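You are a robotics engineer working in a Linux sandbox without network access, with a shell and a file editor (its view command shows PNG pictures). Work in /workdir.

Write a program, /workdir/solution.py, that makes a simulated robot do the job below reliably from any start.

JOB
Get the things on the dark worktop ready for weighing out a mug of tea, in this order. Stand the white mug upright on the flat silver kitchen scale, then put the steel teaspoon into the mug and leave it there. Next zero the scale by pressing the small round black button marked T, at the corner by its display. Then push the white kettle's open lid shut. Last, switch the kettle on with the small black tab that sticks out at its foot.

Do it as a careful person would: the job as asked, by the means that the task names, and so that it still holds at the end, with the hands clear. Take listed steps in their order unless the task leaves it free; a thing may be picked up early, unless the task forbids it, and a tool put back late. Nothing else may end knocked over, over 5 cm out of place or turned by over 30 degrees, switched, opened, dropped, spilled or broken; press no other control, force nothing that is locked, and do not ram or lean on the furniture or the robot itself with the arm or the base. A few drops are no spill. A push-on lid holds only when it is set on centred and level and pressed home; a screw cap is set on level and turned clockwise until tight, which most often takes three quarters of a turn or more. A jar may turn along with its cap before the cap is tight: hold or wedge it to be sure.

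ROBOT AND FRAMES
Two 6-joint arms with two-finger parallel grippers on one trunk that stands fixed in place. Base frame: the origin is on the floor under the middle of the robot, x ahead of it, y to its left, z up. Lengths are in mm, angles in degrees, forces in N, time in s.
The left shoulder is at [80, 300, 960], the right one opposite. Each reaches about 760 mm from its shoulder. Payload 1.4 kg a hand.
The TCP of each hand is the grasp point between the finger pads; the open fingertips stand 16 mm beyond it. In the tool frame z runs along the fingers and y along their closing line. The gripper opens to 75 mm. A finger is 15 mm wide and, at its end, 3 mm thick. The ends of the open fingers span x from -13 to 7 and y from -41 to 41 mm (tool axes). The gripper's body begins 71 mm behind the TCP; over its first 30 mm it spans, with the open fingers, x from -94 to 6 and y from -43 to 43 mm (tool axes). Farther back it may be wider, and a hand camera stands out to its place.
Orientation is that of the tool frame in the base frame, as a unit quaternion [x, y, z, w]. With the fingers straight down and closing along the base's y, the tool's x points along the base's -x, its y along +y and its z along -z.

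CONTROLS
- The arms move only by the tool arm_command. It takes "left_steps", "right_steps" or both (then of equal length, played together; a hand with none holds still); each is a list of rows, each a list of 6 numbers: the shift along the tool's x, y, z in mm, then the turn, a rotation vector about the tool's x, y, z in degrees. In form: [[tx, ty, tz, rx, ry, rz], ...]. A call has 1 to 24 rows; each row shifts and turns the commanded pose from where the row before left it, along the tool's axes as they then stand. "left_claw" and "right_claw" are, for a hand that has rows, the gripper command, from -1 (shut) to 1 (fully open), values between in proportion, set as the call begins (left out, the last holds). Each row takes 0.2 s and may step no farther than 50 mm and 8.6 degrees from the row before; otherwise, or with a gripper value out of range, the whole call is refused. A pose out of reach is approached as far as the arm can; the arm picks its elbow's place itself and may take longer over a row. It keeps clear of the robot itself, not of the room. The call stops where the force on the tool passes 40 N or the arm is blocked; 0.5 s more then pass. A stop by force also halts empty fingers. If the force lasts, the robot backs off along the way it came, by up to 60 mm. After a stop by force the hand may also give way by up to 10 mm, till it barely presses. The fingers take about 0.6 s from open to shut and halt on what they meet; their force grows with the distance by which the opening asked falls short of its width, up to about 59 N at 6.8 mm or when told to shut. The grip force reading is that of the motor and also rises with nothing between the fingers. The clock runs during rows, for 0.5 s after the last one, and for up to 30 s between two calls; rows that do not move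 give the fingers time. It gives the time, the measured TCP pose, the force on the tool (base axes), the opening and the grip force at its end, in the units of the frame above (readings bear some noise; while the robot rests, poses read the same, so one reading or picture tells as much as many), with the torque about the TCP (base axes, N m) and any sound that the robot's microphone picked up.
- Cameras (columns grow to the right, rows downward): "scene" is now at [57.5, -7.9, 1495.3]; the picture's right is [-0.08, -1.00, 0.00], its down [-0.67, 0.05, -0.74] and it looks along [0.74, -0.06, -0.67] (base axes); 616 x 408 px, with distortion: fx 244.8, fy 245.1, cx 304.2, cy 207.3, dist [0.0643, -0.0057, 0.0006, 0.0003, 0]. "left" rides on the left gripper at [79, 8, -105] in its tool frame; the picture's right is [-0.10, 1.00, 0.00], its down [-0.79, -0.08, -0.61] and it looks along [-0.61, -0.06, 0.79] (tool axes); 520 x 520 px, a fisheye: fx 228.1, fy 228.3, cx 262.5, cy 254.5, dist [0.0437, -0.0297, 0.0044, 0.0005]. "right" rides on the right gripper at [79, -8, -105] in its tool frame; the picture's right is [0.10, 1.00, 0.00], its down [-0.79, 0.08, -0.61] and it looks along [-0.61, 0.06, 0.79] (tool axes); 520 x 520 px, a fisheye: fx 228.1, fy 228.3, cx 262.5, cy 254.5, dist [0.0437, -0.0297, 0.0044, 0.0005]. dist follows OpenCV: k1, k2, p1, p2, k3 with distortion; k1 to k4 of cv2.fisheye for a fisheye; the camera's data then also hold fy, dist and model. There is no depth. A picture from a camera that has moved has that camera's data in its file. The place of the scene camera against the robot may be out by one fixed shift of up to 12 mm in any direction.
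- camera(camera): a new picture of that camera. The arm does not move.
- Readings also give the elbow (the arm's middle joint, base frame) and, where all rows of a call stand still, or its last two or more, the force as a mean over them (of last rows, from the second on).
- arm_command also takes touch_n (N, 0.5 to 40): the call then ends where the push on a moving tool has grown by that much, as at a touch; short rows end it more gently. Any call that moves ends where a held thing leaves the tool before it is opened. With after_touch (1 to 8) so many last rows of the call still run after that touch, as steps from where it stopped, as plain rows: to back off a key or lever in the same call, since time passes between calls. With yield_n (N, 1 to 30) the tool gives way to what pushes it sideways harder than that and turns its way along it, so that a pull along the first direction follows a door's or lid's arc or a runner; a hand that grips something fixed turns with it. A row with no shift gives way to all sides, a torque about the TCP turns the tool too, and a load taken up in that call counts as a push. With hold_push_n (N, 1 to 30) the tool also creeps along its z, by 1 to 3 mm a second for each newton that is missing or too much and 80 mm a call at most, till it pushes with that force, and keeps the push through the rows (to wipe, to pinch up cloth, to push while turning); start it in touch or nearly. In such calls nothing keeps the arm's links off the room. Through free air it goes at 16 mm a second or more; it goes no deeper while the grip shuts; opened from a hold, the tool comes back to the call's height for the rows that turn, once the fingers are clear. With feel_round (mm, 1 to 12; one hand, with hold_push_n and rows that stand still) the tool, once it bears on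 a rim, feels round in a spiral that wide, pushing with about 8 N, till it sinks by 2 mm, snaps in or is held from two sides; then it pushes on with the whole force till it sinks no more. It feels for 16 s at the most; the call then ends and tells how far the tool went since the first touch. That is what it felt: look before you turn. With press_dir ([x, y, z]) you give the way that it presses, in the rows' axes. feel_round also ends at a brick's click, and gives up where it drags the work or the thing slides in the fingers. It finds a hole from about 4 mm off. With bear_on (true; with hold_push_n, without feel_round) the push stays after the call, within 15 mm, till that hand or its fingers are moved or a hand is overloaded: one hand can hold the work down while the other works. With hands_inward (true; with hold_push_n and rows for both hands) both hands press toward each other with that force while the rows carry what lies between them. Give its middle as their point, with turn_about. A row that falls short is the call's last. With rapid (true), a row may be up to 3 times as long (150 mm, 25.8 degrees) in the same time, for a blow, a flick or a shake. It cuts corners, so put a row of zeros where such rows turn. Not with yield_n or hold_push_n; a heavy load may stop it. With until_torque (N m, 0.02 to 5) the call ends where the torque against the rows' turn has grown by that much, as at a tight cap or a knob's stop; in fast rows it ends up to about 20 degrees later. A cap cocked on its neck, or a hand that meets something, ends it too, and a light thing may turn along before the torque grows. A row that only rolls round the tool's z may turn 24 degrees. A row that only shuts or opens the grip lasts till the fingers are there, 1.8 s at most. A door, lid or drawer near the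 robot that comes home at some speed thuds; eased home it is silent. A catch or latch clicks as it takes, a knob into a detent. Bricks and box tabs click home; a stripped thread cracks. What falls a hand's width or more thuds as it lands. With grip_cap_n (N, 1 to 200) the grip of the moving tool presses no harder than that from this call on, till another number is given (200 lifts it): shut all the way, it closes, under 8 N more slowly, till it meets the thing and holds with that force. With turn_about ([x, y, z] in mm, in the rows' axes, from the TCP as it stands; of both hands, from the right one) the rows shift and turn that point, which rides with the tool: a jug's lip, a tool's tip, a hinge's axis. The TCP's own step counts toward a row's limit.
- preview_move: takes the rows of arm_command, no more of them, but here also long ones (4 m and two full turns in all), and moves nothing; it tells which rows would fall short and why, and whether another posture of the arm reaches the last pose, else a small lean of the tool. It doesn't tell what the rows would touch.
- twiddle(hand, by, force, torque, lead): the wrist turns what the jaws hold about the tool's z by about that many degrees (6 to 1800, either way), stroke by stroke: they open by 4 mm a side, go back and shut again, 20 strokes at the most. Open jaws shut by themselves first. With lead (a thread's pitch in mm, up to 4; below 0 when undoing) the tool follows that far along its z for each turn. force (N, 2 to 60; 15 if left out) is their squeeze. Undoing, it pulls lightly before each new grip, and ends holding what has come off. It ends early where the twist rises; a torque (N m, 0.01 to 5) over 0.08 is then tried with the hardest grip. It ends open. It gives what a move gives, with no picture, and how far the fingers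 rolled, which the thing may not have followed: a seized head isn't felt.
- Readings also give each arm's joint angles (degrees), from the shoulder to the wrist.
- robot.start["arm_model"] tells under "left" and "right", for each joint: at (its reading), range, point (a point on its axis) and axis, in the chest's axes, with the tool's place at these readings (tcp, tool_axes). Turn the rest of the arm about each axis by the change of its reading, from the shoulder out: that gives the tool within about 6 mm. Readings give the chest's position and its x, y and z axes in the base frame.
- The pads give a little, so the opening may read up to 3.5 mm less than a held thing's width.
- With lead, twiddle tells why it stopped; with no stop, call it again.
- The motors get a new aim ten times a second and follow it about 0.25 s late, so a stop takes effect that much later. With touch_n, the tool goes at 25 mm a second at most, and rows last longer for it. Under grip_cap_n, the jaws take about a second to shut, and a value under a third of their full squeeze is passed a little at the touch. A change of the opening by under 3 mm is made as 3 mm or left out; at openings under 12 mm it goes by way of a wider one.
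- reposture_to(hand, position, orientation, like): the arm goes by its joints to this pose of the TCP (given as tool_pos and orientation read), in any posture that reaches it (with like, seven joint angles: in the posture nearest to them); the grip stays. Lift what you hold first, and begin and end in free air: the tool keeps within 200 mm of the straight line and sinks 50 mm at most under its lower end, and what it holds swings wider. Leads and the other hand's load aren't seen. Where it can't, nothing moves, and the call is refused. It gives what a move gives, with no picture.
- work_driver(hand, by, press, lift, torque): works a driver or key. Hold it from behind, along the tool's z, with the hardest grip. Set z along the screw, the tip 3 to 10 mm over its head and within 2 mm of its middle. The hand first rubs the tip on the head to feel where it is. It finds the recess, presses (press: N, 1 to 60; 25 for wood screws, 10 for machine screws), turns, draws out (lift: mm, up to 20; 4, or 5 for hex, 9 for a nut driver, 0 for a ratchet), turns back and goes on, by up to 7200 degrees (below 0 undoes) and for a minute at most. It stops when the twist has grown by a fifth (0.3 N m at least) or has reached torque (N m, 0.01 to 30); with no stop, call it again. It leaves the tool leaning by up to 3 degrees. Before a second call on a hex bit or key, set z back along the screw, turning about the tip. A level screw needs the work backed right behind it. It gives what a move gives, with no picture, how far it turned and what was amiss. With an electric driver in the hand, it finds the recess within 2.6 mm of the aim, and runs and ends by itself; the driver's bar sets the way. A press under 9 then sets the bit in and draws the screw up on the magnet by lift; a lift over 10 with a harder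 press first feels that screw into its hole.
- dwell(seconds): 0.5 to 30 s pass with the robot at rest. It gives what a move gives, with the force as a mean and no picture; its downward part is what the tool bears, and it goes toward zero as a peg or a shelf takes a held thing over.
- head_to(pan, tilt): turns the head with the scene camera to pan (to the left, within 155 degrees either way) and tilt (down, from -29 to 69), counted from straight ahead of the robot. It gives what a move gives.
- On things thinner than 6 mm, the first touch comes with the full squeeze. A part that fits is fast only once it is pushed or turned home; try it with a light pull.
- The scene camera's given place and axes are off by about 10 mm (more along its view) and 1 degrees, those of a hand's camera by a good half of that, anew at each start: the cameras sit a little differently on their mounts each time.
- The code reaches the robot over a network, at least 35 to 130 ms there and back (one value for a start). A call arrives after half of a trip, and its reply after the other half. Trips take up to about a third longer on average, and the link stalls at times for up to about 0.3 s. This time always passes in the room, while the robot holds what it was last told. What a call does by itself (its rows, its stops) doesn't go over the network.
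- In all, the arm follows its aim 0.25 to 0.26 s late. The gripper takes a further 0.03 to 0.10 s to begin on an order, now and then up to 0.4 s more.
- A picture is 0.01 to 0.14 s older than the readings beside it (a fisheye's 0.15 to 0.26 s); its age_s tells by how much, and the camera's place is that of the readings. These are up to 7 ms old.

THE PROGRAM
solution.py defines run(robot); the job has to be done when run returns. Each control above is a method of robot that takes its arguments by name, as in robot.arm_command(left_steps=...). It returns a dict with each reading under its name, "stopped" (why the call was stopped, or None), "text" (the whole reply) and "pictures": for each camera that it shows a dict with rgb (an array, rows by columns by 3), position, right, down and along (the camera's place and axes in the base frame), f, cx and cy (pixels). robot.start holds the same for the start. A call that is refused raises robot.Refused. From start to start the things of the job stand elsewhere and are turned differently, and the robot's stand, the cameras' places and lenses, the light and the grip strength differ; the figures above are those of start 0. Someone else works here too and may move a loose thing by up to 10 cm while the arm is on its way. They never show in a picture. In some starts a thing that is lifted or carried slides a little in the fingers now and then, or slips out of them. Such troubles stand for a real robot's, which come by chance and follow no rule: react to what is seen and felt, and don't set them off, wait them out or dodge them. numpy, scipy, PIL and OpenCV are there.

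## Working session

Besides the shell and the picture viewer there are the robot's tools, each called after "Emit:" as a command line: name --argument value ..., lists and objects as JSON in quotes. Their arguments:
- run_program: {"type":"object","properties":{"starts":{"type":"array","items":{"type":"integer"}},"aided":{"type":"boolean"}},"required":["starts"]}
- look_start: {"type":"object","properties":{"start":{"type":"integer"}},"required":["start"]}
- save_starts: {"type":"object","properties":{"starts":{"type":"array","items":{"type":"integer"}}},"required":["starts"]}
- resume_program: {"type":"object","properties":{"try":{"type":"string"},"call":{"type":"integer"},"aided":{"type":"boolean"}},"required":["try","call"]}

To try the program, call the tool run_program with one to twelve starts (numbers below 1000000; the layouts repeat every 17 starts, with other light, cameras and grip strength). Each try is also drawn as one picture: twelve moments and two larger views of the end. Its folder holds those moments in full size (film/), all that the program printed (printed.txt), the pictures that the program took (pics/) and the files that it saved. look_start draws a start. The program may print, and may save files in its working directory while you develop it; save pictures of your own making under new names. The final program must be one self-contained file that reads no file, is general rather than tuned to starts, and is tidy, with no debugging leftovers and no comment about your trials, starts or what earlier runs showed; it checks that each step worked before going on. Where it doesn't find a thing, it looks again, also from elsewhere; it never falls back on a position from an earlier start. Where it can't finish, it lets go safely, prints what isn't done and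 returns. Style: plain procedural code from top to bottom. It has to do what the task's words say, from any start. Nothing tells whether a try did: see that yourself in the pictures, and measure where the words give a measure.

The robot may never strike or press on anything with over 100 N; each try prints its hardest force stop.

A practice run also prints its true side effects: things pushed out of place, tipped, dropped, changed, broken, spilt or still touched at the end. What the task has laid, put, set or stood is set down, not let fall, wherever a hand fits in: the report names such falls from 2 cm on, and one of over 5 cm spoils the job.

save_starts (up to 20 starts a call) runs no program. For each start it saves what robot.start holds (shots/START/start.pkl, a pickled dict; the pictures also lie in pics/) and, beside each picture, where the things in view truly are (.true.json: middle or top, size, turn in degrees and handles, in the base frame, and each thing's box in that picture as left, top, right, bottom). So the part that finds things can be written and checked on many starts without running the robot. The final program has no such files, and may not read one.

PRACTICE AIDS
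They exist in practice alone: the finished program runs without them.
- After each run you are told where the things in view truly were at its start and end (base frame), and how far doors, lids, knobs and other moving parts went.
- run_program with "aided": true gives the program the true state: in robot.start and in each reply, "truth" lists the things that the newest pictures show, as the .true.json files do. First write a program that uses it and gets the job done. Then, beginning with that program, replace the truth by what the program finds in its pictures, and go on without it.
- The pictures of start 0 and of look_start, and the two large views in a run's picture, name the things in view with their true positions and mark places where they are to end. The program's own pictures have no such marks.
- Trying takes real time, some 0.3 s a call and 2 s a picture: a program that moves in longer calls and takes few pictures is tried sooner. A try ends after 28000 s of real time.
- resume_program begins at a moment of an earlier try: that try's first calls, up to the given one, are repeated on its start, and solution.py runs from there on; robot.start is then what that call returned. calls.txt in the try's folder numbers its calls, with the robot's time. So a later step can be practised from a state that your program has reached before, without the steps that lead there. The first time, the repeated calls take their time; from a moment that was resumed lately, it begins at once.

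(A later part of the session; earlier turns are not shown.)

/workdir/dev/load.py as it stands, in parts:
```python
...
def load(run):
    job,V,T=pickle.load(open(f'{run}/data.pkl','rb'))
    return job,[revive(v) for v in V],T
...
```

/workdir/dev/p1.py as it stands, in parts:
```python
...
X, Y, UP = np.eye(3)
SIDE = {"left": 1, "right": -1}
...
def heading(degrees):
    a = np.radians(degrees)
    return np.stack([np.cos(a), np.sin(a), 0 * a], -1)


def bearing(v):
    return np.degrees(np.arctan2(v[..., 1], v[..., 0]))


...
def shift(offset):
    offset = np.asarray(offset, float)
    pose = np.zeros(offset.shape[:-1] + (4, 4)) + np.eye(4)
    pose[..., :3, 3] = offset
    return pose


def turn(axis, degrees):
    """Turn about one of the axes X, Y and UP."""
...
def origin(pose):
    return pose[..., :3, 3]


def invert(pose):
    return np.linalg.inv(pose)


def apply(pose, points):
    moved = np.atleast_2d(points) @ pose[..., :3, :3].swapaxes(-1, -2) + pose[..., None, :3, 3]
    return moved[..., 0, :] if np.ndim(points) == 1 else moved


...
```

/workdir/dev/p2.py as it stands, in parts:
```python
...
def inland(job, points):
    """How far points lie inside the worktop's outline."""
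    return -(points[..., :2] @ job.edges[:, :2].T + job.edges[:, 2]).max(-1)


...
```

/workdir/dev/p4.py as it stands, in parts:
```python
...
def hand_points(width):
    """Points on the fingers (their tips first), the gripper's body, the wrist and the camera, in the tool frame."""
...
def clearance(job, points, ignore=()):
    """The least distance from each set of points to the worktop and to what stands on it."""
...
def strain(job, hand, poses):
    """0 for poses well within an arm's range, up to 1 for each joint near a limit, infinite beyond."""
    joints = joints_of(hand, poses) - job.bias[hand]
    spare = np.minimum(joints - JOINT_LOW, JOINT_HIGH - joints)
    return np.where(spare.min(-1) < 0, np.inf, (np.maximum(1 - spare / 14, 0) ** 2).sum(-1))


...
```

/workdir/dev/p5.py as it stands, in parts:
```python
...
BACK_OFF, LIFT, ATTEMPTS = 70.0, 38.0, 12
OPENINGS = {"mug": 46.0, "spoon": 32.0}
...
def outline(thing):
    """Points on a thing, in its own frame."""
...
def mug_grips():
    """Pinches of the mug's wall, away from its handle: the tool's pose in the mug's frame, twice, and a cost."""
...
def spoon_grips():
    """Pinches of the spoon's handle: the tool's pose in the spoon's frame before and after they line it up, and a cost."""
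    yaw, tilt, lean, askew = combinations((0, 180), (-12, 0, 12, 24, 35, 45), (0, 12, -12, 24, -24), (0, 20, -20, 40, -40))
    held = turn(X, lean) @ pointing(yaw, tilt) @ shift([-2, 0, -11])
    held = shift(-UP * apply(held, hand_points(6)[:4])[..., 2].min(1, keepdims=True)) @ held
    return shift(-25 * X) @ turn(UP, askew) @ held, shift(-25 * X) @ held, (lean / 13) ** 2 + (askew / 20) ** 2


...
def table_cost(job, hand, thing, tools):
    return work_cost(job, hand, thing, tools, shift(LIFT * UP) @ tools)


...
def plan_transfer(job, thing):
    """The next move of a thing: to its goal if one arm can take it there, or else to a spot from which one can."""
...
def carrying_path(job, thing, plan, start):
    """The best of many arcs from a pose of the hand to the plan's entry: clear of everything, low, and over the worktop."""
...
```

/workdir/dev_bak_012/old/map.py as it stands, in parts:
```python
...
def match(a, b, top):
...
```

```bash
cd /workdir && cat dev/p5.py dev/p6.py; cat dev/load.py; cat dev/build.sh
```

```text
# ---------------------------------------------------------------- planning a transfer

BACK_OFF, LIFT, ATTEMPTS = 70.0, 38.0, 12
OPENINGS = {"mug": 46.0, "spoon": 32.0}
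WEIGHTS = {"mug": 3.0, "spoon": 0.25}
SQUEEZES = {"mug": 200.0, "spoon": 18.0}


def outline(thing):
    """Points on a thing, in its own frame."""
    if thing == "spoon":
        middle, half = spoon_shape()
        return np.vstack([(middle + half)[::5], (middle - half)[::5]])
    ring = MUG_RADIUS * heading(np.arange(0, 360, 30.0))
    return np.vstack([ring, ring + MUG_HEIGHT * UP, [[62, 0, 26], [77, 0, 50]]])


def mug_grips():
    """Pinches of the mug's wall, away from its handle: the tool's pose in the mug's frame, twice, and a cost."""
    angle, side, tilt = combinations(np.arange(60, 301, 15), (90, -90), (35, 45, 55))
    end = 11 * np.cos(np.radians(tilt))
    depth = (36 - end) / np.tan(np.radians(tilt))
    tip = ((MUG_RADIUS - MUG_WALL / 2) * heading(angle) + (18 - end)[:, None] * heading(angle + side)
           + (MUG_HEIGHT - depth)[:, None] * UP)
    grips = shift(tip) @ pointing(angle + side, tilt) @ shift(-FINGERTIP)
    return grips, grips, np.maximum(1.5 - np.abs(wrap(angle)) / 70, 0) + np.maximum(tilt - 45, 0) / 25


def spoon_grips():
    """Pinches of the spoon's handle: the tool's pose in the spoon's frame before and after they line it up, and a cost."""
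    yaw, tilt, lean, askew = combinations((0, 180), (-12, 0, 12, 24, 35, 45), (0, 12, -12, 24, -24), (0, 20, -20, 40, -40))
    held = turn(X, lean) @ pointing(yaw, tilt) @ shift([-2, 0, -11])
    held = shift(-UP * apply(held, hand_points(6)[:4])[..., 2].min(1, keepdims=True)) @ held
    return shift(-25 * X) @ turn(UP, askew) @ held, shift(-25 * X) @ held, (lean / 13) ** 2 + (askew / 20) ** 2


def mug_goals(job):
    """Poses of the mug on the pan, each with a pose to come to it from, and a cost."""
    off, direction, yaw = combinations((0, 9, 18), np.arange(0, 360, 60), np.arange(0, 360, 15))
    goals = job.scale @ shift(PAN + off[:, None] * heading(direction)) @ turn(UP, yaw)
    by_button = np.maximum(1 - np.abs(wrap(yaw - bearing(BUTTON - PAN))) / 70, 0)
    return goals, shift(LIFT * UP) @ goals, (off / 18) ** 2 + by_button


def spoon_goals(job):
    """Poses of the spoon, bowl down and just off the mug's floor, each with one over the rim, and a cost."""
    lean, direction, spin = combinations((4, 12, 20, 28), np.arange(0, 360, 30), np.arange(0, 360, 15))
    upright = turn(UP, direction) @ turn(Y, lean) @ turn(UP, spin) @ turn(Y, 90) @ shift(-SPOON_TIP)
    low = (MUG_FLOOR + 13) * UP - 32 * np.tan(np.radians(lean))[:, None] * heading(direction)
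    return shift(origin(job.mug) + low) @ upright, shift(origin(job.mug) + (MUG_HEIGHT + 20) * UP) @ upright, (lean / 18) ** 2


def work_cost(job, hand, thing, tools, above):
    """The cost of gripping or letting go at these poses, and of coming and going."""
    costs = strain(job, hand, tools)
    possible = np.isfinite(costs)
    costs[possible] += (strain(job, hand, above[possible]) + strain(job, hand, tools[possible] @ shift(-BACK_OFF * UP))) / 2
    points = hand_points(OPENINGS[thing])
    costs = crowding(job, costs, tools, points[4:], 7, (thing,))
    return crowding(job, costs, tools, points[:4], 5, (thing, "top"))


def table_cost(job, hand, thing, tools):
    return work_cost(job, hand, thing, tools, shift(LIFT * UP) @ tools)


def way_cost(job, thing, start, ends):
    """The cost of carrying a thing low and straight to each of these poses."""
    change = gap(start, ends) * [1, 1, 0, 1, 1, 1]
    costs = np.zeros(len(ends))
    for share in np.linspace(0.15, 1, 8) if thing == "mug" else ():
        poses = nudge(shift(LIFT * UP) @ start, share * change)
        costs = np.maximum(costs, crowding(job, np.zeros(len(ends)), poses, outline(thing), 4, (thing, "top", "scale", "spoon")))
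    return costs + np.linalg.norm(change[:, :2], axis=1) / 1000


def plan_transfer(job, thing):
    """The next move of a thing: to its goal if one arm can take it there, or else to a spot from which one can."""
    start = getattr(job, thing)
    grips, held, grip_cost = mug_grips() if thing == "mug" else spoon_grips()
    goals, entries, goal_cost = mug_goals(job) if thing == "mug" else spoon_goals(job)
    kinds, kind = np.unique(held, axis=0, return_inverse=True)
    kind = kind.ravel()
    take = {hand: grip_cost + table_cost(job, hand, thing, start @ grips) for hand in SIDE}
    finish = {hand: (goal_cost + work_cost(job, hand, thing, goals @ kinds[:, None], entries @ kinds[:, None]))[kind]
              for hand in SIDE}
    options = []
    for hand in SIDE:
        costs = take[hand][:, None] + finish[hand] + way_cost(job, thing, start, goals)
        g, n = np.unravel_index(costs.argmin(), costs.shape)
        options.append((costs.min(), hand, g, goals[n], entries[n], True))
    if min(option[0] for option in options) > 2.5:
        x, y, yaw = combinations(np.arange(390, 660, 25), np.arange(-250, 251, 25), np.arange(0, 360, 20))
        spots = shift(np.column_stack([x, y, 0 * x + job.top])) @ turn(UP, yaw)
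        spot_cost = np.where(inland(job, apply(spots, outline(thing))).min(1) > 20, 2.5, np.inf)
        spot_cost = crowding(job, spot_cost, spots, outline(thing), 14, (thing, "top"))
        spots, spot_cost = spots[np.isfinite(spot_cost)], spot_cost[np.isfinite(spot_cost)]
        onward = np.full(len(spots), np.inf)
        for hand in SIDE:
            rest = grip_cost + finish[hand].min(1)
            for g in np.argsort(rest)[:60]:
                onward = np.minimum(onward, rest[g] + table_cost(job, hand, thing, spots @ grips[g]))
        spot_cost = spot_cost + onward + way_cost(job, thing, start, spots)
        for hand in SIDE:
            for g in np.argsort(take[hand])[:40]:
                costs = take[hand][g] + spot_cost + table_cost(job, hand, thing, spots @ held[g])
                if np.isfinite(costs).any():
                    options.append((costs.min(), hand, g, spots[costs.argmin()], shift(LIFT * UP) @ spots[costs.argmin()], False))
    cost, hand, g, goal, entry, final = options[cheapest([option[0] for option in options], "move the " + thing)[0]]
    return SimpleNamespace(hand=hand, grip=grips[g], held=held[g], goal=goal, entry=entry, final=final, cost=cost)


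def carrying_path(job, thing, plan, start):
    """The best of many arcs from a pose of the hand to the plan's entry: clear of everything, low, and over the worktop."""
    bulge = np.column_stack(combinations(*[np.arange(-150, 151, 50)] * 2, (0, 25, 60, 110, 170, 240)))
    changes = np.array([SHARES ** [1, 1, 1, pace, pace, pace] * gap(start, plan.entry @ plan.held) for pace in (1, 0.6, 1.6)])
    arcs = shift(2 * SHARES * (1 - SHARES) * bulge[:, None]) @ nudge(start, changes.reshape(-1, 6)).reshape(3, 1, -1, 4, 4)
    arcs, load = arcs.reshape(-1, len(SHARES), 4, 4), apply(invert(plan.held), outline(thing))
    strains = np.minimum(strain(job, plan.hand, arcs), 100).mean(1)
    free = clearance(job, apply(arcs, np.vstack([hand_points(10), load])), (thing,))
    overhang = np.maximum(1 - inland(job, apply(arcs, load)).min(-1) / 90, 0)
    costs = strains + (30 * np.maximum(1 - free / 32, 0) ** 2 + 10 * overhang ** 2).mean(1)
    costs += np.tile(np.linalg.norm(bulge, axis=1), 3) / 150 + np.where(free.min(1) < min(free[0, 0] - 3, 8), np.inf, 0)
    return arcs[cheapest(costs, "carry the " + thing)]


# ---------------------------------------------------------------- looking for things and carrying them

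FINDERS = {"mug": find_mug, "spoon": find_spoon, "scale": find_scale, "kettle": find_kettle}


def looks_round(job, target, asides=(0, 45, -45), **options):
    return [look_at(job, nearer_hand(target), target, aside, **options) for aside in asides]


def search(job, thing, near, views=None):
    """Finds a thing anew: round where it should be, from several sides, and failing that all over the worktop."""
    found = None
    if near is not None:
        found = FINDERS[thing](job, views or looks_round(job, near + 30 * UP), near[:2] - 150, near[:2] + 150)
    for stations in ((490, 175, 50), (460, 200, -30)):
        if found is None:
            found = FINDERS[thing](job, survey(job, *stations)[1:], *WORKTOP)
    if found is None:
        raise Stuck("the %s was not found" % thing)
    setattr(job, thing, found)


def seen_in_place(job, thing, view):
    """The thing's pose by a close view, or None if it doesn't show where it was."""
    if thing == "spoon":
        return job.spoon if fit_spoon([view], job.spoon)[0] > 0.7 else None
    score, foot = find_round([view], around(origin(job.mug), 120, 5.0), MUG_SHAPE, 1)
    return frame(foot, job.mug[:3, :3]) if score > 0.3 and np.linalg.norm(foot - origin(job.mug)) < 15 else None


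def approach(job, thing):
    """Plans a thing's next move and brings the hand up to it, looking for it anew if it doesn't show there."""
    confirmed = False
    for _ in range(ATTEMPTS):
        plan, start = plan_transfer(job, thing), getattr(job, thing)
        reach(job, plan.hand, start @ plan.grip @ shift(-BACK_OFF * UP))
        seen = seen_in_place(job, thing, look(job, plan.hand))
        if seen is not None or confirmed:
            setattr(job, thing, start if seen is None else seen)
            return plan
        search(job, thing, origin(start))
        confirmed = np.linalg.norm(origin(getattr(job, thing)) - origin(start)) < 15
    raise Stuck("the %s does not stay where it is seen" % thing)


def let_go(job, hand, width):
    exert(job, hand, 0)
    for step in (14, width):
        set_fingers(job, hand, step)
    move(job, hand, shift(10 * UP) @ true_pose(job, hand) @ shift(-BACK_OFF * UP))
    set_fingers(job, hand, FULL_OPENING)


def set_down(job, hand, thing, tool):
    if holding(job, hand) and move(job, hand, shift(-3 * UP) @ tool, SLOW):
        exert(job, hand, -0.5 * (thing == "mug"), job.load[hand][0])


def grasp(job, thing, plan):
    """Grips the thing and lifts it a little; tells whether it sits well in the hand, and puts it back if it has slid."""
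    hand, tool = plan.hand, getattr(job, thing) @ plan.grip
    set_fingers(job, hand, OPENINGS[thing])
    settle(job, hand, tool @ shift(-BACK_OFF * UP), 4)
    ready = tool if thing == "mug" else shift(12 * UP) @ tool
    move(job, hand, ready)
    if miss(job, hand, ready) > 15 or not settle(job, hand, ready):
        return False
    if thing == "spoon":
        move(job, hand, shift(-5 * UP) @ tool, SLOW)
        exert(job, hand, -1)
    set_fingers(job, hand, 0, SQUEEZES[thing])
    width = opening(job, hand)
    if holding(job, hand):
        exert(job, hand, WEIGHTS[thing], origin(invert(plan.held)))
        if move(job, hand, shift(LIFT * UP) @ tool, SLOW):
            settle(job, hand, shift(LIFT * UP) @ tool, 5)
    if opening(job, hand) < width - 2:
        set_down(job, hand, thing, tool)
        return False
    return holding(job, hand)


def deliver(job, thing, plan):
    """Carries the held thing to the plan's goal and lowers it, unless it slips out on the way."""
    hand, entry, goal = plan.hand, plan.entry @ plan.held, plan.goal @ plan.held
    follow(job, hand, carrying_path(job, thing, plan, true_pose(job, hand)), GENTLE, fresh=True)
    view = look(job, hand)
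    if not holding(job, hand):
        return
    if thing == "mug" and plan.final and scale_has_moved(job, [view, look(job, None)]):
        goal = job.mug @ plan.held
        entry, job.scale_moved = shift(LIFT * UP) @ goal, True
        move(job, hand, entry)
    settle(job, hand, entry, 3)
    set_down(job, hand, thing, goal)


def transfer(job, thing):
    """One try at moving a thing to its goal or toward it; returns the spot over which it left the hand."""
    plan = approach(job, thing)
    if grasp(job, thing, plan):
        deliver(job, thing, plan)
    left = true_pose(job, plan.hand) @ invert(plan.held)
    spot = resting(job, origin(left))
    if thing == "mug":
        job.mug = shift(spot) @ turn(UP, bearing(left[:3, 0]))
    let_go(job, plan.hand, OPENINGS[thing])
    return spot


def press_pose(job, point, yaws, tilts):
    """The hand and pose that best put the shut fingertips on a point, the first yaw and tilt being the wish."""
    yaw, tilt = combinations(yaws, tilts)
    poses = shift(point) @ pointing(yaw, tilt) @ shift(-FINGERTIP)
    wish = np.abs(wrap(yaw - yaws[0])) / 90 + np.abs(tilt - tilts[0]) / 20
    costs = [crowding(job, wish + strain(job, hand, poses) + strain(job, hand, shift(35 * UP) @ poses), poses,
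                      hand_points(0)[4:], 8) for hand in SIDE]
    h, n = cheapest(costs, "reach the control")
    return list(SIDE)[h], poses[n]


def press(job, hand, tool, force):
    """Presses straight down with the shut fingertips at this pose, and draws back."""
    set_fingers(job, hand, 0)
    move(job, hand, shift(10 * UP) @ tool)
    if settle(job, hand, shift(10 * UP) @ tool, 2):
        move(job, hand, shift(-2 * UP) @ tool, SLOW)
        exert(job, hand, -force)
        exert(job, hand, 0)
    move(job, hand, shift(35 * UP) @ tool)
    set_fingers(job, hand, FULL_OPENING)


# ---------------------------------------------------------------- the steps

def map_the_worktop(job):
    for hand in SIDE:
        move(job, hand, shift([-30, 0, 95]) @ true_pose(job, hand), FAST)
    job.reply = job.robot.head_to(pan=-10, tilt=45)
    for stations in ((470, 180, 0), (440, 200, 40), (480, 170, -40)):
        job.keys, job.kettle, job.scale = [], None, None
        views = survey(job, *stations)
        job.mount = {hand: camera_mount([view for view in views if view["hand"] == hand]) for hand in SIDE}
        if build_map(job, views) and build_map(job, views):
            job.kettle, job.scale = find_kettle(job, views, *WORKTOP), find_scale(job, views, *WORKTOP)
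        if job.kettle is not None and job.scale is not None:
            job.mug = find_mug(job, views, *WORKTOP)
            job.spoon = find_spoon(job, views[1:], *WORKTOP)
            return
    raise Stuck("the kettle and the scale were not both found")


def stand_mug_on_scale(job):
    if job.mug is None:
        search(job, "mug", None)
    for _ in range(ATTEMPTS):
        spot = transfer(job, "mug")
        if job.scale_moved:
            job.scale_moved = False
            search(job, "scale", origin(job.scale))
        search(job, "mug", spot)
        if mug_is_on_pan(job):
            return
    raise Stuck("the mug would not get onto the scale")


def put_spoon_in_mug(job):
    spot = None if job.spoon is None else origin(job.spoon)
    for _ in range(ATTEMPTS):
        search(job, "spoon", spot)
        spot = transfer(job, "spoon")
        if np.linalg.norm(spot - origin(job.mug)) > 90:
            continue
        job.spoon_in = True
        for asides in ((0, 45, -45), (-25, 10, 30)):
            views = looks_round(job, origin(job.mug) + 70 * UP, asides)
            search(job, "mug", origin(job.mug), views)
            if not mug_is_on_pan(job):
                raise Stuck("the mug is no longer on the scale")
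            if spoon_is_in_mug(job, views):
                return
        job.spoon_in = False
    raise Stuck("the spoon would not get into the mug")


def zero_scale(job):
    for force in (5, 6, 7, 7):
        button = apply(job.scale, BUTTON)
        yaws = bearing(button - shoulder(nearer_hand(button))) + np.array([0, 15, -15, 30, -30, 50, -50])
        hand, tool = press_pose(job, button, yaws, (25, 35, 45))
        reach(job, hand, shift(35 * UP) @ tool)
        score, seen = find_button([look(job, hand)], button, 12)
        if score > 0.25:
            press(job, hand, shift(seen - button) @ tool, force)
            if any(display_reads_zero(job, look_at(job, hand, apply(job.scale, DISPLAY), aside, 170)) for aside in (0, -35)):
                return
        search(job, "scale", origin(job.scale))
    raise Stuck("the display would not read zero")


def switch_tab(job):
    return apply(job.kettle, 111 * heading(TAB_YAW) + 42 * UP)


def look_at_kettle(job):
    search(job, "kettle", origin(job.kettle), looks_round(job, switch_tab(job) + 30 * UP, (-40, 0), slope=40))


def lid_stroke(job):
    """The hand, and its way, that best take the lid down with the fingertips, beside its knob."""
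    options = []
    for hand in SIDE:
        side = np.sign(apply(invert(job.kettle), shoulder(hand))[1])
        tips = apply(job.kettle @ shift(HINGE) @ turn(Y, np.r_[107, np.linspace(85, 0, 18)]), np.array([-68, 30 * side, 14]))
        yaw, tilt = combinations(bearing(tips[9] - shoulder(hand)) + np.array([0, 10, -10]), np.arange(80, 116, 5))
        paths = shift(tips) @ (pointing(yaw, tilt) @ shift(-FINGERTIP))[:, None]
        costs = strain(job, hand, paths).mean(1) + (tilt - 80) / 20 + np.abs(heading(yaw) @ job.kettle[:3, 0])
        options.append((costs.min(), hand, paths[costs.argmin()]))
    return options[cheapest([option[0] for option in options], "reach the lid")[0]][1:]


def shut_lid(job):
    for attempt in range(4):
        look_at_kettle(job)
        hand, path = lid_stroke(job)
        standoff = path[0] @ shift(-80 * UP)
        reach(job, hand, standoff)
        if attempt == 0 and not lid_stands_open(job, look(job, hand)):
            continue
        set_fingers(job, hand, 0)
        move(job, hand, path[0])
        settle(job, hand, path[0], 4)
        follow(job, hand, np.concatenate([true_pose(job, hand)[None], path[1:]]), SLOW)
        exert(job, hand, -2.5)
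        down = true_pose(job, hand)[2, 3] < path[-1][2, 3] + 10
        exert(job, hand, 0)
        for pose in (shift(30 * UP) @ path[-1], path[-1] @ shift(-110 * UP), standoff):
            move(job, hand, pose)
        job.lid_shut = down and not lid_stands_open(job, look(job, hand))
        set_fingers(job, hand, FULL_OPENING)
        if job.lid_shut:
            return
    raise Stuck("the lid would not shut")


def switch_kettle_on(job):
    for force in (5, 6, 7, 7):
        look_at_kettle(job)
        tab = switch_tab(job)
        yaws = bearing(origin(job.kettle) - tab) + np.array([0, 15, -15, 30, -30, 45, -45])
        hand, tool = press_pose(job, tab, yaws, (40, 45, 50, 55))
        standoff = shift(35 * UP) @ tool @ shift(-20 * UP)
        reach(job, hand, standoff)
        look(job, hand)
        press(job, hand, tool, force)
        move(job, hand, standoff)
        if lamp_is_lit(job, look(job, hand)) or lamp_is_lit(job, look_at(job, hand, tab, far=170, slope=40)):
            return
    raise Stuck("the kettle's lamp would not light")


def withdraw(job, hand):
    """Lowers whatever a hand still holds till it bears on something, lets go, and parks the hand."""
    if holding(job, hand):
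        for _ in range(25):
            if lag(job, hand)[2] < -18 or not move(job, hand, shift(-12 * UP) @ true_pose(job, hand), SLOW):
                break
        let_go(job, hand, OPENINGS["spoon"])
    park(job, hand)


def run(robot):
    job = begin(robot)
    steps = [("stand the mug on the scale", stand_mug_on_scale), ("put the spoon into the mug", put_spoon_in_mug),
             ("zero the scale", zero_scale), ("shut the kettle's lid", shut_lid), ("switch the kettle on", switch_kettle_on)]
    try:
        map_the_worktop(job)
        while steps:
            steps[0][1](job)
            steps.pop(0)
    except (Stuck, ValueError, robot.Refused) as reason:
        print("Stopped: %s. Not done: %s." % (reason, ", ".join(name for name, _ in steps)))
    for hand in SIDE:
        try:
            withdraw(job, hand)
        except (Stuck, robot.Refused) as reason:
            print("The %s hand is not parked: %s." % (hand, reason))
import pickle,glob,time,warnings,sys
for f in sorted(glob.glob('dev/p[1-9].py')): exec(open(f).read())
np.set_printoptions(precision=1,suppress=True,linewidth=220)
def revive(v):
    n=new_view(v,v['hand'],v['given']@invert(v['mount']) if v['hand'] else None,v.get('width',75)); n.update(v); return n
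def load(run):
    job,V,T=pickle.load(open(f'{run}/data.pkl','rb'))
    return job,[revive(v) for v in V],T
RUNS=sorted(glob.glob('runs/00[78]_*'),key=lambda r:int(r.split('start')[1]))
def tile(ims,cols,name='v/a.png'):
    ims=list(ims)
    while len(ims)%cols: ims.append(ims[0]*0)
    cv2.imwrite(name,np.vstack([np.hstack(ims[i:i+cols]) for i in range(0,len(ims),cols)]))
def show(v,pts=None,txt=''):
    rgb=np.float32(v['rgb']); im=rgb if pts is None else pixels(rgb,project(v,pts))
    im=(np.clip(im/np.percentile(rgb,98),0,1)**.7*255).astype(np.uint8)[::-1,::-1,::-1].copy()
    cv2.putText(im,txt,(2,12),0,.45,(0,255,255)); return im
cd /workdir; if [ "$1" = final ]; then cat dev/p[1-9].py > solution.py; else cat dev/p[1-9].py dev/debug.py > solution.py; fi; python3 -m py_compile solution.py && wc -l solution.py
```

View /workdir/runs/023_start72/film.png

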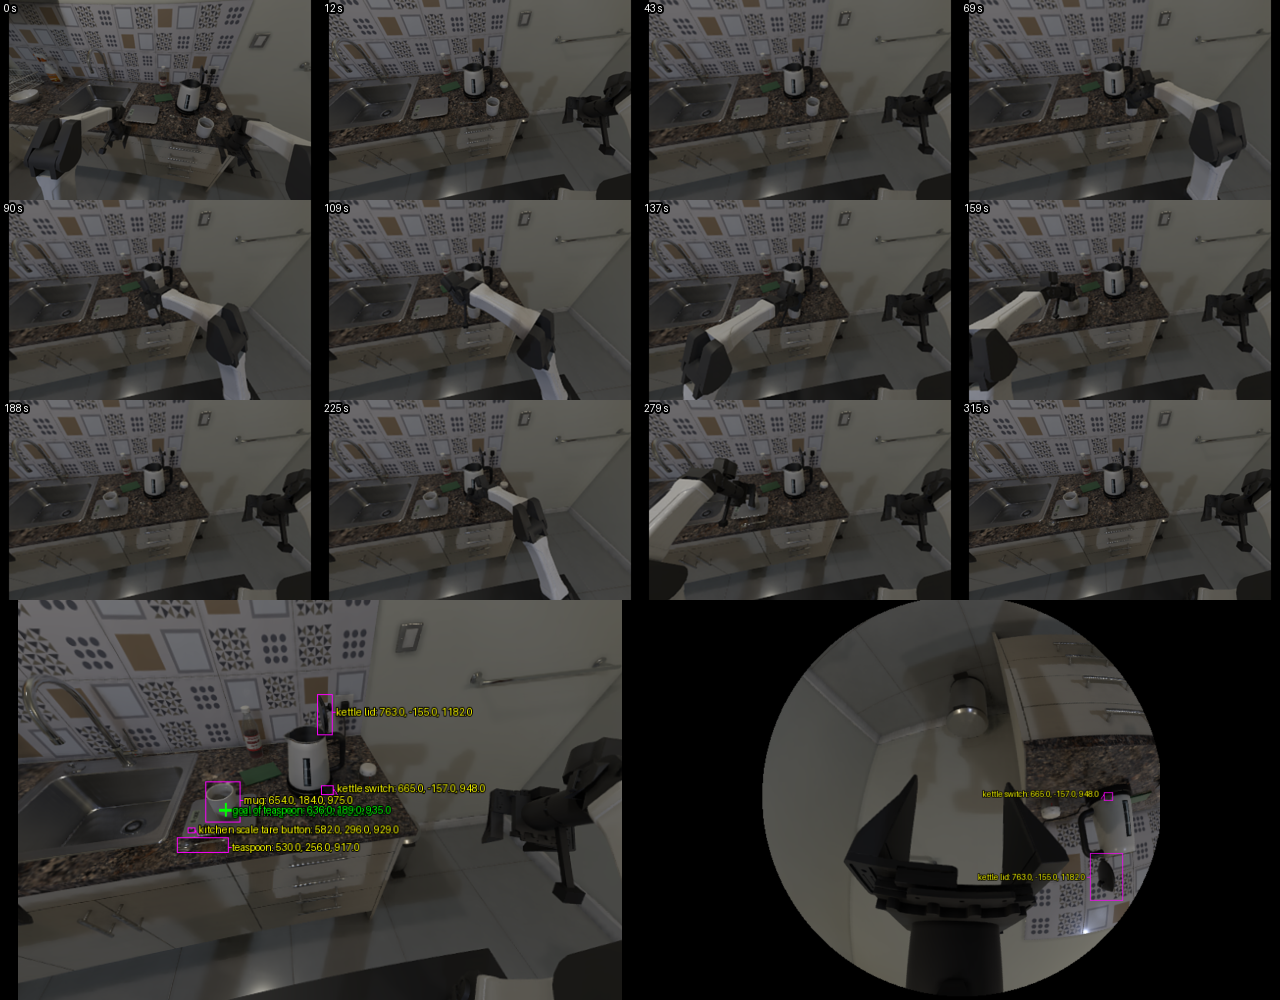

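```bash
cd /workdir && cat dev/t.py; cat dev/debug.py; nproc; ls runs | tail -50
```

```text
exec(open('dev/load.py').read())
rng=np.random.default_rng(0)
def report(job,thing,plan):
    start=shift(LIFT*UP)@getattr(job,thing)@plan.grip
    t=time.time()
    try: p=carrying_path(job,thing,plan,start)
    except Stuck as e: print('STUCK',e); return
    load=apply(invert(plan.held),outline(thing)); L=apply(p,load)
    j=joints_of(plan.hand,p)-job.bias[plan.hand]; spare=np.minimum(j-JOINT_LOW,JOINT_HIGH-j)
    inl=inland(job,L).min(-1); low=L[...,2].min(-1)-job.top
    print(thing[:2],plan.hand[0],'F' if plan.final else 'h','%.1f'%plan.cost,'from',origin(getattr(job,thing))[:2].round(),'free %.0f/%.0f'%(clearance(job,apply(p,hand_points(10)),(thing,)).min(),clearance(job,L,(thing,)).min()),'spare %.0f(j%d)'%(spare.min(),spare.min(0).argmin()),'inland',inl[[0,4,8,12]].round(),'min %.0f'%inl.min(),'low',low[::6].round(),'bulge',(2*(origin(p[12])-(origin(p[0])+origin(p[-1]))/2)).round(),'%.1fs'%(time.time()-t))
for r in sorted(glob.glob('runs/01[23]_*'))[::1]:
  job,V,T=pickle.load(open(r+'/data.pkl','rb')); job.lid_shut=job.spoon_in=False
  for tag,thing in (('stand_mug_on_scale','mug'),('put_spoon_in_mug','spoon')):
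    for v in [v for v in V if v['tag']==tag][:2]:
      for k,x in v['state'].items(): setattr(job,k,x)
      if thing=='spoon' and np.linalg.norm(origin(job.spoon)-origin(v['place']))>260: continue
      print(r[-2:],end=' '); report(job,thing,plan_transfer(job,thing))
      if r[-2:] not in ('54','55'): break


# ======== development logging (not part of the final program)
import pickle as _pk, time as _tm, traceback as _tb, functools as _ft
_LOG, _VIEWS, _STACK, _JOB = [], [], [], []
def _n(v, d=0):
    return " ".join(("%." + str(d) + "f") % x for x in np.ravel(v))
def _p(pose):
    return "None" if pose is None else "[%s yaw %.0f]" % (_n(origin(pose)), bearing(pose[:3, 0]))
def _say(s):
    _LOG.append("  " * len(_STACK) + s)
def _wrap(name, before=None, after=None):
    f = globals()[name]
    def g(*a, **k):
        _say(name + " " + (before(*a, **k) if before else ""))
        _STACK.append(name); t = _tm.process_time()
        try:
            r = f(*a, **k)
        finally:
            _STACK.pop()
        if after: _say("= " + after(r, *a, **k) + " (%.1fs)" % (_tm.process_time() - t))
        return r
    globals()[name] = g
_CALLS = [0]
def _count(robot):
    class R:
        Refused, start = robot.Refused, robot.start
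        def __getattr__(self, n):
            def f(**k):
                _CALLS[0] += 1
                return getattr(robot, n)(**k)
            return f
    return R()
_command, _look, _run, _begin, _follow = command, look, run, begin, follow
def command(job, hand, rows, **o):
    r = _command(job, hand, rows, **o); q = job.reply; width = (o[hand + '_claw'] + 1) * 37.5 if hand + '_claw' in o else None
    extra = [l for l in q["text"].splitlines() if not l.startswith(("left", "right", "chest", "head pan", "t:", "stopped"))]
    _say("#%d t%.0f %s %s tip[%s] F%s lag[%s] w%.1f g%.0f %s %s" % (_CALLS[0], q["t"], hand[0], "" if width is None else "W%d" % width, _n(apply(true_pose(job, hand), FINGERTIP) - job.top * UP, 1),
         _n(q[hand + "_contact_force"][2]), _n(lag(job, hand)), opening(job, hand), q[hand + "_grasp_force"], q["stopped"] or "", (" ".join(extra) + " " + str(q.get("sound", "")))[:300]))
    return r
def follow(job, hand, path, speed, **o):
    r = _follow(job, hand, path, speed, **o)
    _LOG[-1] += " miss[%s]" % _n(gap(path[-1], true_pose(job, hand))[:3])
    return r
_exert = exert
def exert(job, hand, force, *a):
    r = _exert(job, hand, force, *a)
    _LOG[-1] += " EXERT %.1f" % force
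    return r
def look(job, hand):
    v = _look(job, hand); v["tag"] = "/".join(_STACK); v["call"] = _CALLS[0]
    if hand: v["width"] = opening(job, hand)
    v["state"] = {k: getattr(job, k, None) for k in ("mug", "spoon", "scale", "kettle")}
    _VIEWS.append(v); _say("#%d LOOK %d %s drift[%s]" % (_CALLS[0], len(_VIEWS) - 1, hand, _n(job.drift[hand], 1) if hand else ""))
    return v
def begin(robot):
    _JOB.append(_begin(_count(robot))); return _JOB[0]
_wrap("map_the_worktop", after=lambda r, j: "top %.1f kettle %s scale %s mug %s spoon %s" % (j.top, _p(j.kettle), _p(j.scale), _p(j.mug), _p(j.spoon)))
_wrap("plan_transfer", lambda j, t: t + _p(getattr(j, t)), lambda r, j, t: "%s final=%s cost %.1f goal %s J[%s] -> J[%s]" % (r.hand, r.final, r.cost, _p(r.goal), _n(joints_of(r.hand, getattr(j, t) @ r.grip)), _n(joints_of(r.hand, r.goal @ r.held))))
_wrap("search", lambda j, w, n, *a: w + (" near " + _n(n) if n is not None else ""), lambda r, j, w, *a: _p(getattr(j, w)))
_wrap("seen_in_place", None, lambda r, *a: _p(r))
for _f in ("grasp", "deliver", "scale_has_moved", "spoon_is_in_mug", "display_reads_zero", "lid_stands_open", "lamp_is_lit"): _wrap(_f, None, lambda r, *a: str(r))
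for _f in ("stand_mug_on_scale", "put_spoon_in_mug", "zero_scale", "shut_lid", "switch_kettle_on", "press", "survey"): _wrap(_f)
def run(robot):
    try:
        _run(robot)
    except Exception:
        print(_tb.format_exc()[-700:])
    job = _JOB[0]
    keep = ("rgb", "hand", "place", "given", "joints", "mount", "f", "fy", "cx", "cy", "dist", "model", "tag", "width", "position", "right", "down", "along", "call", "state")
    job.robot = job.keys = job.reply = None
    _pk.dump((job, [{k: v[k] for k in keep if k in v} for v in _VIEWS], None), open("data.pkl", "wb"))
    open("log.txt", "w").write("\n".join(_LOG) + "\n")
2
008_start37
008_start39
008_start40
008_start41
008_start42
008_start43
008_start44
008_start45
009_start51
009_start53
010_start51
010_start53
011_start42
011_start53
012_start52
012_start54
012_start55
012_start56
012_start57
012_start58
012_start59
012_start67
013_start60
013_start61
013_start62
013_start63
013_start64
013_start65
013_start66
014_start64
015_start56
016_start55
017_start64
018_start64
019_start64
020_start56
021_start55
022_start64
023_start64
023_start68
023_start69
023_start70
023_start71
023_start72
023_start73
023_start74
023_start75
023_start76
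023_start77
023_start78
```

```bash
cd /workdir && cat > dev/t3.py <<'EOF'
exec(open('dev/load.py').read())
import re
for r in sorted(glob.glob('runs/0*_start*')):
    try: job,V,T=pickle.load(open(r+'/data.pkl','rb')); L=open(r+'/log.txt').read().splitlines()
    except Exception: continue
    if int(r[5:8])<8: continue
    last=None
    for i,l in enumerate(L):
        m=re.match(r'\s*plan_transfer (\w+)\[(\S+) (\S+) (\S+) yaw (\S+)\]',l)
        if m:
            cur=(m[1],*map(float,m.groups()[1:]))
            if last and flag and last[0]==cur[0]:
                pose=shift(cur[1:4])@turn(UP,cur[4]); job.lid_shut=False; job.spoon_in=False
                pts=apply(pose,outline(cur[0]))
                print(r[5:],cur[0],last[1:],'->',cur[1:],'d %.0f'%np.hypot(cur[1]-last[1],cur[2]-last[2]),'free %.0f'%clearance(job,pts,('mug','spoon','top')),'inland %.0f'%inland(job,pts).min())
            last=cur; flag=False
        if 'seen_in_place' in l and 'None' in L[i+1]: flag=True
EOF
python3 dev/t3.py
```

```text
009_start51 mug (565.0, -50.0, 911.0, -140.0) -> (552.0, -60.0, 911.0, -126.0) d 16 free 98 inland 20
010_start53 mug (514.0, -384.0, 909.0, 24.0) -> (564.0, -455.0, 909.0, 18.0) d 87 free 88 inland 64
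012_start56 spoon (564.0, -32.0, 908.0, -19.0) -> (545.0, -97.0, 908.0, -20.0) d 68 free 52 inland 11
012_start57 mug (546.0, -170.0, 909.0, -45.0) -> (594.0, -132.0, 909.0, -42.0) d 61 free 6 inland 87
023_start69 mug (546.0, -76.0, 906.0, 15.0) -> (609.0, -43.0, 906.0, 12.0) d 71 free 17 inland 111
023_start70 mug (484.0, -98.0, 906.0, 18.0) -> (495.0, -176.0, 906.0, 21.0) d 79 free 94 inland 22
023_start71 mug (544.0, 7.0, 906.0, -69.0) -> (583.0, -40.0, 906.0, -60.0) d 61 free 47 inland 79
023_start72 spoon (514.0, 180.0, 913.0, 97.0) -> (540.0, 249.0, 913.0, 98.0) d 74 free 6 inland 38
023_start73 mug (545.0, -97.0, 907.0, -18.0) -> (537.0, -170.0, 907.0, -42.0) d 73 free 73 inland 27
023_start77 mug (549.0, -473.0, 908.0, -135.0) -> (606.0, -462.0, 908.0, -21.0) d 58 free 84 inland -33
023_start78 mug (522.0, -360.0, 907.0, -33.0) -> (498.0, -305.0, 907.0, -51.0) d 60 free 53 inland 42
```

```bash
cd /workdir && cat > dev/mc.py <<'EOF'
exec(open('dev/load.py').read())
thing=sys.argv[1]; N=int(sys.argv[2]); rng=np.random.default_rng(int(sys.argv[3]) if len(sys.argv)>3 else 0)
tag={'mug':'stand_mug_on_scale','spoon':'put_spoon_in_mug'}[thing]
seen={}
for r in sorted(glob.glob('runs/01[23]_*')+glob.glob('runs/023_*')+glob.glob('runs/009_*')): seen[int(r.split('start')[1])%17]=r
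bad=n=0; costs=[]
for lay,r in sorted(seen.items()):
    job,V,T=pickle.load(open(r+'/data.pkl','rb')); job.lid_shut=job.spoon_in=False
    v=[v for v in V if v['tag'].startswith(tag) and v['state'][thing] is not None][0]
    for k,x in v['state'].items(): setattr(job,k,x)
    base=[getattr(job,thing)]; plan=plan_transfer(job,thing)
    if not plan.final: base.append(plan.goal)
    line_=[]
    for b in base:
        for i in range(N):
            for _ in range(200):
                pose=shift(rng.uniform(50,100)*heading(rng.uniform(0,360)))@b@turn(UP,rng.uniform(-25,25))
                pts=apply(pose,outline(thing))
                if clearance(job,pts,(thing,'top'))>4 and inland(job,pts).min()>-5: break
            else: continue
            setattr(job,thing,pose); n+=1
            try:
                p=plan_transfer(job,thing); costs.append(p.cost); line_.append('%.0f%s'%(p.cost,'' if p.final else 'h'))
                carrying_path(job,thing,p,shift(LIFT*UP)@pose@p.grip)
            except Stuck as e:
                bad+=1; print('  STUCK',lay,e,origin(pose)[:2].round(),'yaw %.0f'%bearing(pose[:3,0]),'free %.0f'%clearance(job,pts,(thing,'top')),'in scale frame',apply(invert(job.scale),origin(pose))[:2].round(),'kettle d %.0f'%np.linalg.norm(origin(pose)-origin(job.kettle)))
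    print(lay,r[5:],origin(base[0])[:2].round(),'yaw %.0f'%bearing(base[0][:3,0]),'cost %.1f'%plan.cost,' '.join(line_),flush=True)
print(bad,'of',n,np.percentile(costs,[50,75,90,97]))
EOF
(python3 dev/mc.py spoon 10 > v/mc_spoon.txt 2>&1 &) ; python3 dev/mc.py mug 10 > v/mc_mug.txt 2>&1; sleep 20; cat v/mc_mug.txt v/mc_spoon.txt
```

```text
  STUCK 0 neither arm can move the mug [637.  14.] yaw -129 free 36 in scale frame [ 14. 207.] kettle d 172
  STUCK 0 neither arm can move the mug [633.  20.] yaw -122 free 42 in scale frame [ 18. 201.] kettle d 179
0 023_start68 [ 648. -352.] yaw 141 cost 3.7 4h 3h 3h 3h 4h 4h 4h 5h 4h 4h 1 1 1 1 1 1 1 1
1 023_start69 [ 510. -404.] yaw 45 cost 3.2 3h 3h 3h 3h 3h 3h 3h 3h 3h 3h 3h 3h 1 1 3h 3h 3h 3h 3h 3h
2 023_start70 [ 516. -383.] yaw 24 cost 3.7 4h 4h 4h 4h 4h 4h 4h 4h 4h 4h 1 1 1 1 3h 1 1 1 1 1
  STUCK 3 neither arm can move the mug [636.  19.] yaw -82 free 30 in scale frame [ -1. 192.] kettle d 174
3 023_start71 [ 562. -296.] yaw -144 cost 3.3 3h 4h 3h 3h 3h 4h 3h 3h 4h 3h 1 1 3h 1 1 1 1 1 1
4 023_start72 [ 538. -190.] yaw -6 cost 3.0 3h 3h 3h 3h 3h 3h 3h 3h 3h 3h 1 1 3h 1 3h 1 3h 1 3h 3h
5 023_start73 [ 522. -230.] yaw 63 cost 3.6 4h 4h 4h 4h 3h 4h 4h 4h 4h 4h 3h 3h 3h 3h 4h 3h 3h 3h 3h 3h
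6 023_start74 [ 550. -168.] yaw -48 cost 3.0 3h 3h 3h 1 3h 3h 3h 1 3h 3h 3h 3h 3h 3h 3h 3h 3h 3h 3h 3h
7 023_start75 [ 574. -190.] yaw 66 cost 3.2 3h 4h 4h 3h 3h 3h 3h 3h 3h 3h 3h 3h 3h 1 3h 3h 3h 3h 3h 1
8 023_start76 [ 489. -461.] yaw 60 cost 2.1 2 2 2 3 2 4h 2 4h 2 2
  STUCK 9 neither arm can move the mug [ 637. -426.] yaw -125 free 40 in scale frame [-43. 486.] kettle d 191
  STUCK 9 neither arm can move the mug [ 602. -403.] yaw -116 free 40 in scale frame [ -8. 463.] kettle d 191
  STUCK 9 neither arm can move the mug [ 627. -427.] yaw -117 free 49 in scale frame [-33. 487.] kettle d 197
  STUCK 9 neither arm can move the mug [ 630. -435.] yaw -144 free 51 in scale frame [-36. 495.] kettle d 203
9 023_start77 [ 549. -473.] yaw -135 cost 2.6 2 5h 2 2 4h 4h
  STUCK 10 neither arm can move the mug [ 594. -373.] yaw -29 free 5 in scale frame [-18. 426.] kettle d 157
  STUCK 10 neither arm can move the mug [ 618. -384.] yaw -58 free 6 in scale frame [-42. 437.] kettle d 151
10 023_start78 [ 522. -360.] yaw -33 cost 1.3 4h 4h 1 1 1 4h 1 1
11 013_start62 [ 499. -478.] yaw -3 cost 2.3 4h 2 2 4 2 2 2 4h 4h 3
12 013_start63 [ 558. -242.] yaw 87 cost 3.5 4h 4h 4h 4h 4h 4h 4h 4h 4h 4h 3h 3h 3h 4h 3h 3h 3h 3h 3h 1
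13 023_start64 [ 550. -330.] yaw -81 cost 2.3 2 2 2 2 4h 2 4h 5h 2 2
14 013_start65 [ 540. -298.] yaw -21 cost 3.5 3h 4h 4h 3h 4h 4h 4h 3h 3h 3h 4h 1 3h 1 1 1 1 3h 1 1
15 013_start66 [ 482. -398.] yaw -78 cost 2.2 2 2 3 3 2 2 2 2 2 3
16 012_start67 [ 510. -532.] yaw 0 cost 2.0 2 2 1 3 2 2 1 4h 4h 4h
9 of 270 [3.1 3.5 3.8 4.1]
  STUCK 0 neither arm can move the spoon [ 635. -162.] yaw -111 free 15 in scale frame [ 19. 383.] kettle d 161
0 023_start68 [ 615. -115.] yaw -132 cost 6.2 8h 6h 8h 6h 6h 6h 6h 6h 6h 3 4h 4 6 2 10 5h 5h 4h 9h
1 023_start69 [ 559. -207.] yaw -50 cost 2.1 3 2 3 3 4 3 3 4 2 2
2 023_start70 [ 571. -223.] yaw 98 cost 2.9 2 4 2 3 6 3 2 4 2 2
3 023_start71 [566. -95.] yaw -173 cost 4.1 5h 4h 4h 4h 4h 5h 5h 4h 10h 4h 5 2 5h 2 5h 10 4h 5h 4h 5h
  STUCK 4 neither arm can move the spoon [666.  17.] yaw 110 free 5 in scale frame [-25. 185.] kettle d 161
  STUCK 4 neither arm can move the spoon [541. 246.] yaw 94 free 10 in scale frame [105. -42.] kettle d 421
4 023_start72 [645. -50.] yaw 88 cost 10.3 7 5 7 7 6 6h 11h 6 6h 5 2 4 2 2 2 2 2 2
5 023_start73 [567. -32.] yaw -20 cost 4.9 5h 5h 5h 5h 7h 7h 5h 11h 5h 5h 6h 10h 3 5h 5h 4 6h 3 4h 5
  STUCK 6 neither arm can move the spoon [647.  75.] yaw -7 free 8 in scale frame [ -4. 129.] kettle d 220
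6 023_start74 [587.   5.] yaw -19 cost 4.9 6h 5 7h 7h 5h 4 8h 7h 6h 7h 2 3 5 5h 8 4 5h 2 6
7 023_start75 [603.   3.] yaw 101 cost 8.8 5h 7h 7h 10h 13h 5h 10h 6h 10h 6h 3 2 2 2 11 4 2 2 2 2
8 023_start76 [ 492. -211.] yaw -47 cost 1.9 2 2 2 2 3 3 2 3h 3 2
9 023_start77 [ 478. -234.] yaw 67 cost 1.9 3 2 2 4h 3 4h 2 1 4h 3
10 023_start78 [ 523. -118.] yaw -18 cost 3.0 3h 2 3h 4 2 3h 3h 3h 2 1
11 013_start62 [ 508. -249.] yaw -71 cost 1.6 2 2 2 3 4 3 2 2 2 2
12 013_start63 [515.  30.] yaw -79 cost 2.5 2 2 2 2 6h 7h 4h 9h 6h 4h
13 023_start64 [452. -92.] yaw 74 cost 2.1 2 3 2 2 1 3 2 3 8h 1
14 013_start65 [488. -46.] yaw 98 cost 3.6 3 6 7h 6 5 6 6h 6h 5 6
15 013_start66 [ 496. -265.] yaw 78 cost 1.6 2 3 1 2 2 2 2 2 1 2
16 012_start67 [ 556. -107.] yaw 171 cost 4.8 6h 4h 2 9h 4h 6h 3 2 4h 2 2 2 2 2 2 4 2 2 2 2
4 of 240 [4.  5.6 7.1 9.6]
```

```bash
cd /workdir && cat > dev/t4.py <<'EOF'
exec(open('dev/load.py').read())
def state(run,thing):
    tag={'mug':'stand_mug_on_scale','spoon':'put_spoon_in_mug'}[thing]
    job,V,T=pickle.load(open('runs/'+run+'/data.pkl','rb')); job.lid_shut=job.spoon_in=False
    v=[v for v in V if v['tag'].startswith(tag) and v['state'][thing] is not None][0]
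    for k,x in v['state'].items(): setattr(job,k,x)
    return job
CASES=[('023_start68','mug',637,14,-129),('023_start71','mug',636,19,-82),('023_start77','mug',637,-426,-125),('023_start77','mug',602,-403,-116),('023_start78','mug',594,-373,-29),('023_start78','mug',618,-384,-58),
('023_start68','spoon',635,-162,-111),('023_start72','spoon',666,17,110),('023_start72','spoon',541,246,94),('023_start72','spoon',540,249,98),('023_start74','spoon',647,75,-7)]
if __name__=='__main__':
  for run,thing,x,y,yaw in CASES:
    job=state(run,thing); pose=shift([x,y,job.top])@turn(UP,yaw); setattr(job,thing,pose)
    grips,held,gc=mug_grips() if thing=='mug' else spoon_grips()
    print(run,thing,x,y,yaw,'kettle',origin(job.kettle)[:2].round(),'%.0f'%bearing(job.kettle[:3,0]),'scale',origin(job.scale)[:2].round())
    for hand in SIDE:
        tools=pose@grips; s=strain(job,hand,tools); ok=np.isfinite(s)
        s2=strain(job,hand,shift(LIFT*UP)@tools)+strain(job,hand,tools@shift(-BACK_OFF*UP))
        pts=hand_points(OPENINGS[thing]); body=clearance(job,apply(tools,pts[4:]),(thing,)); tips=clearance(job,apply(tools,pts[:4]),(thing,'top'))
        ok2=ok&np.isfinite(s2)
        print('   ',hand,'reach',ok.sum(),ok2.sum(),'best body/tips',sorted(zip(np.minimum(body-7,tips-5)[ok2].round(),body[ok2].round(),tips[ok2].round()))[-2:],'take',np.min(gc+table_cost(job,hand,thing,tools)))
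EOF
python3 dev/t4.py | sed 's/np.float64//g'
```

```text
023_start68 mug 637 14 -129 kettle [777. -87.] -89 scale [647. 221.]
    left reach 2 0 best body/tips [] take inf
    right reach 0 0 best body/tips [] take inf
023_start71 mug 636 19 -82 kettle [ 760. -104.] -90 scale [634. 210.]
    left reach 3 0 best body/tips [] take inf
    right reach 0 0 best body/tips [] take inf
023_start77 mug 637 -426 -125 kettle [ 721. -254.] -89 scale [596.  60.]
    left reach 0 0 best body/tips [] take inf
    right reach 10 5 best body/tips [((25.0), (33.0), (30.0)), ((31.0), (51.0), (36.0))] take 0.4
023_start77 mug 602 -403 -116 kettle [ 721. -254.] -89 scale [596.  60.]
    left reach 0 0 best body/tips [] take inf
    right reach 20 12 best body/tips [((34.0), (71.0), (39.0)), ((46.0), (77.0), (51.0))] take 0.0
023_start78 mug 594 -373 -29 kettle [ 704. -260.] -91 scale [582.  54.]
    left reach 0 0 best body/tips [] take inf
    right reach 37 25 best body/tips [((44.0), (51.0), (55.0)), ((44.0), (51.0), (57.0))] take 0.0
023_start78 mug 618 -384 -58 kettle [ 704. -260.] -91 scale [582.  54.]
    left reach 0 0 best body/tips [] take inf
    right reach 20 16 best body/tips [((25.0), (34.0), (30.0)), ((26.0), (33.0), (49.0))] take 0.4
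023_start68 spoon 635 -162 -111 kettle [777. -87.] -89 scale [647. 221.]
    left reach 0 0 best body/tips [] take inf
    right reach 16 9 best body/tips [((-1.0), (13.0), (4.0)), ((-1.0), (15.0), (4.0))] take inf
023_start72 spoon 666 17 110 kettle [ 765. -110.] -91 scale [645. 202.]
    left reach 0 0 best body/tips [] take inf
    right reach 0 0 best body/tips [] take inf
023_start72 spoon 541 246 94 kettle [ 765. -110.] -91 scale [645. 202.]
    left reach 98 74 best body/tips [((-6.0), (22.0), (-1.0)), ((-5.0), (15.0), (-0.0))] take inf
    right reach 0 0 best body/tips [] take inf
023_start72 spoon 540 249 98 kettle [ 765. -110.] -91 scale [645. 202.]
    left reach 97 72 best body/tips [((-6.0), (18.0), (-1.0)), ((-6.0), (22.0), (-1.0))] take inf
    right reach 0 0 best body/tips [] take inf
023_start74 spoon 647 75 -7 kettle [ 766. -111.] -92 scale [645. 204.]
    left reach 24 18 best body/tips [((-3.0), (12.0), (2.0)), ((-3.0), (15.0), (2.0))] take inf
    right reach 0 0 best body/tips [] take inf
```

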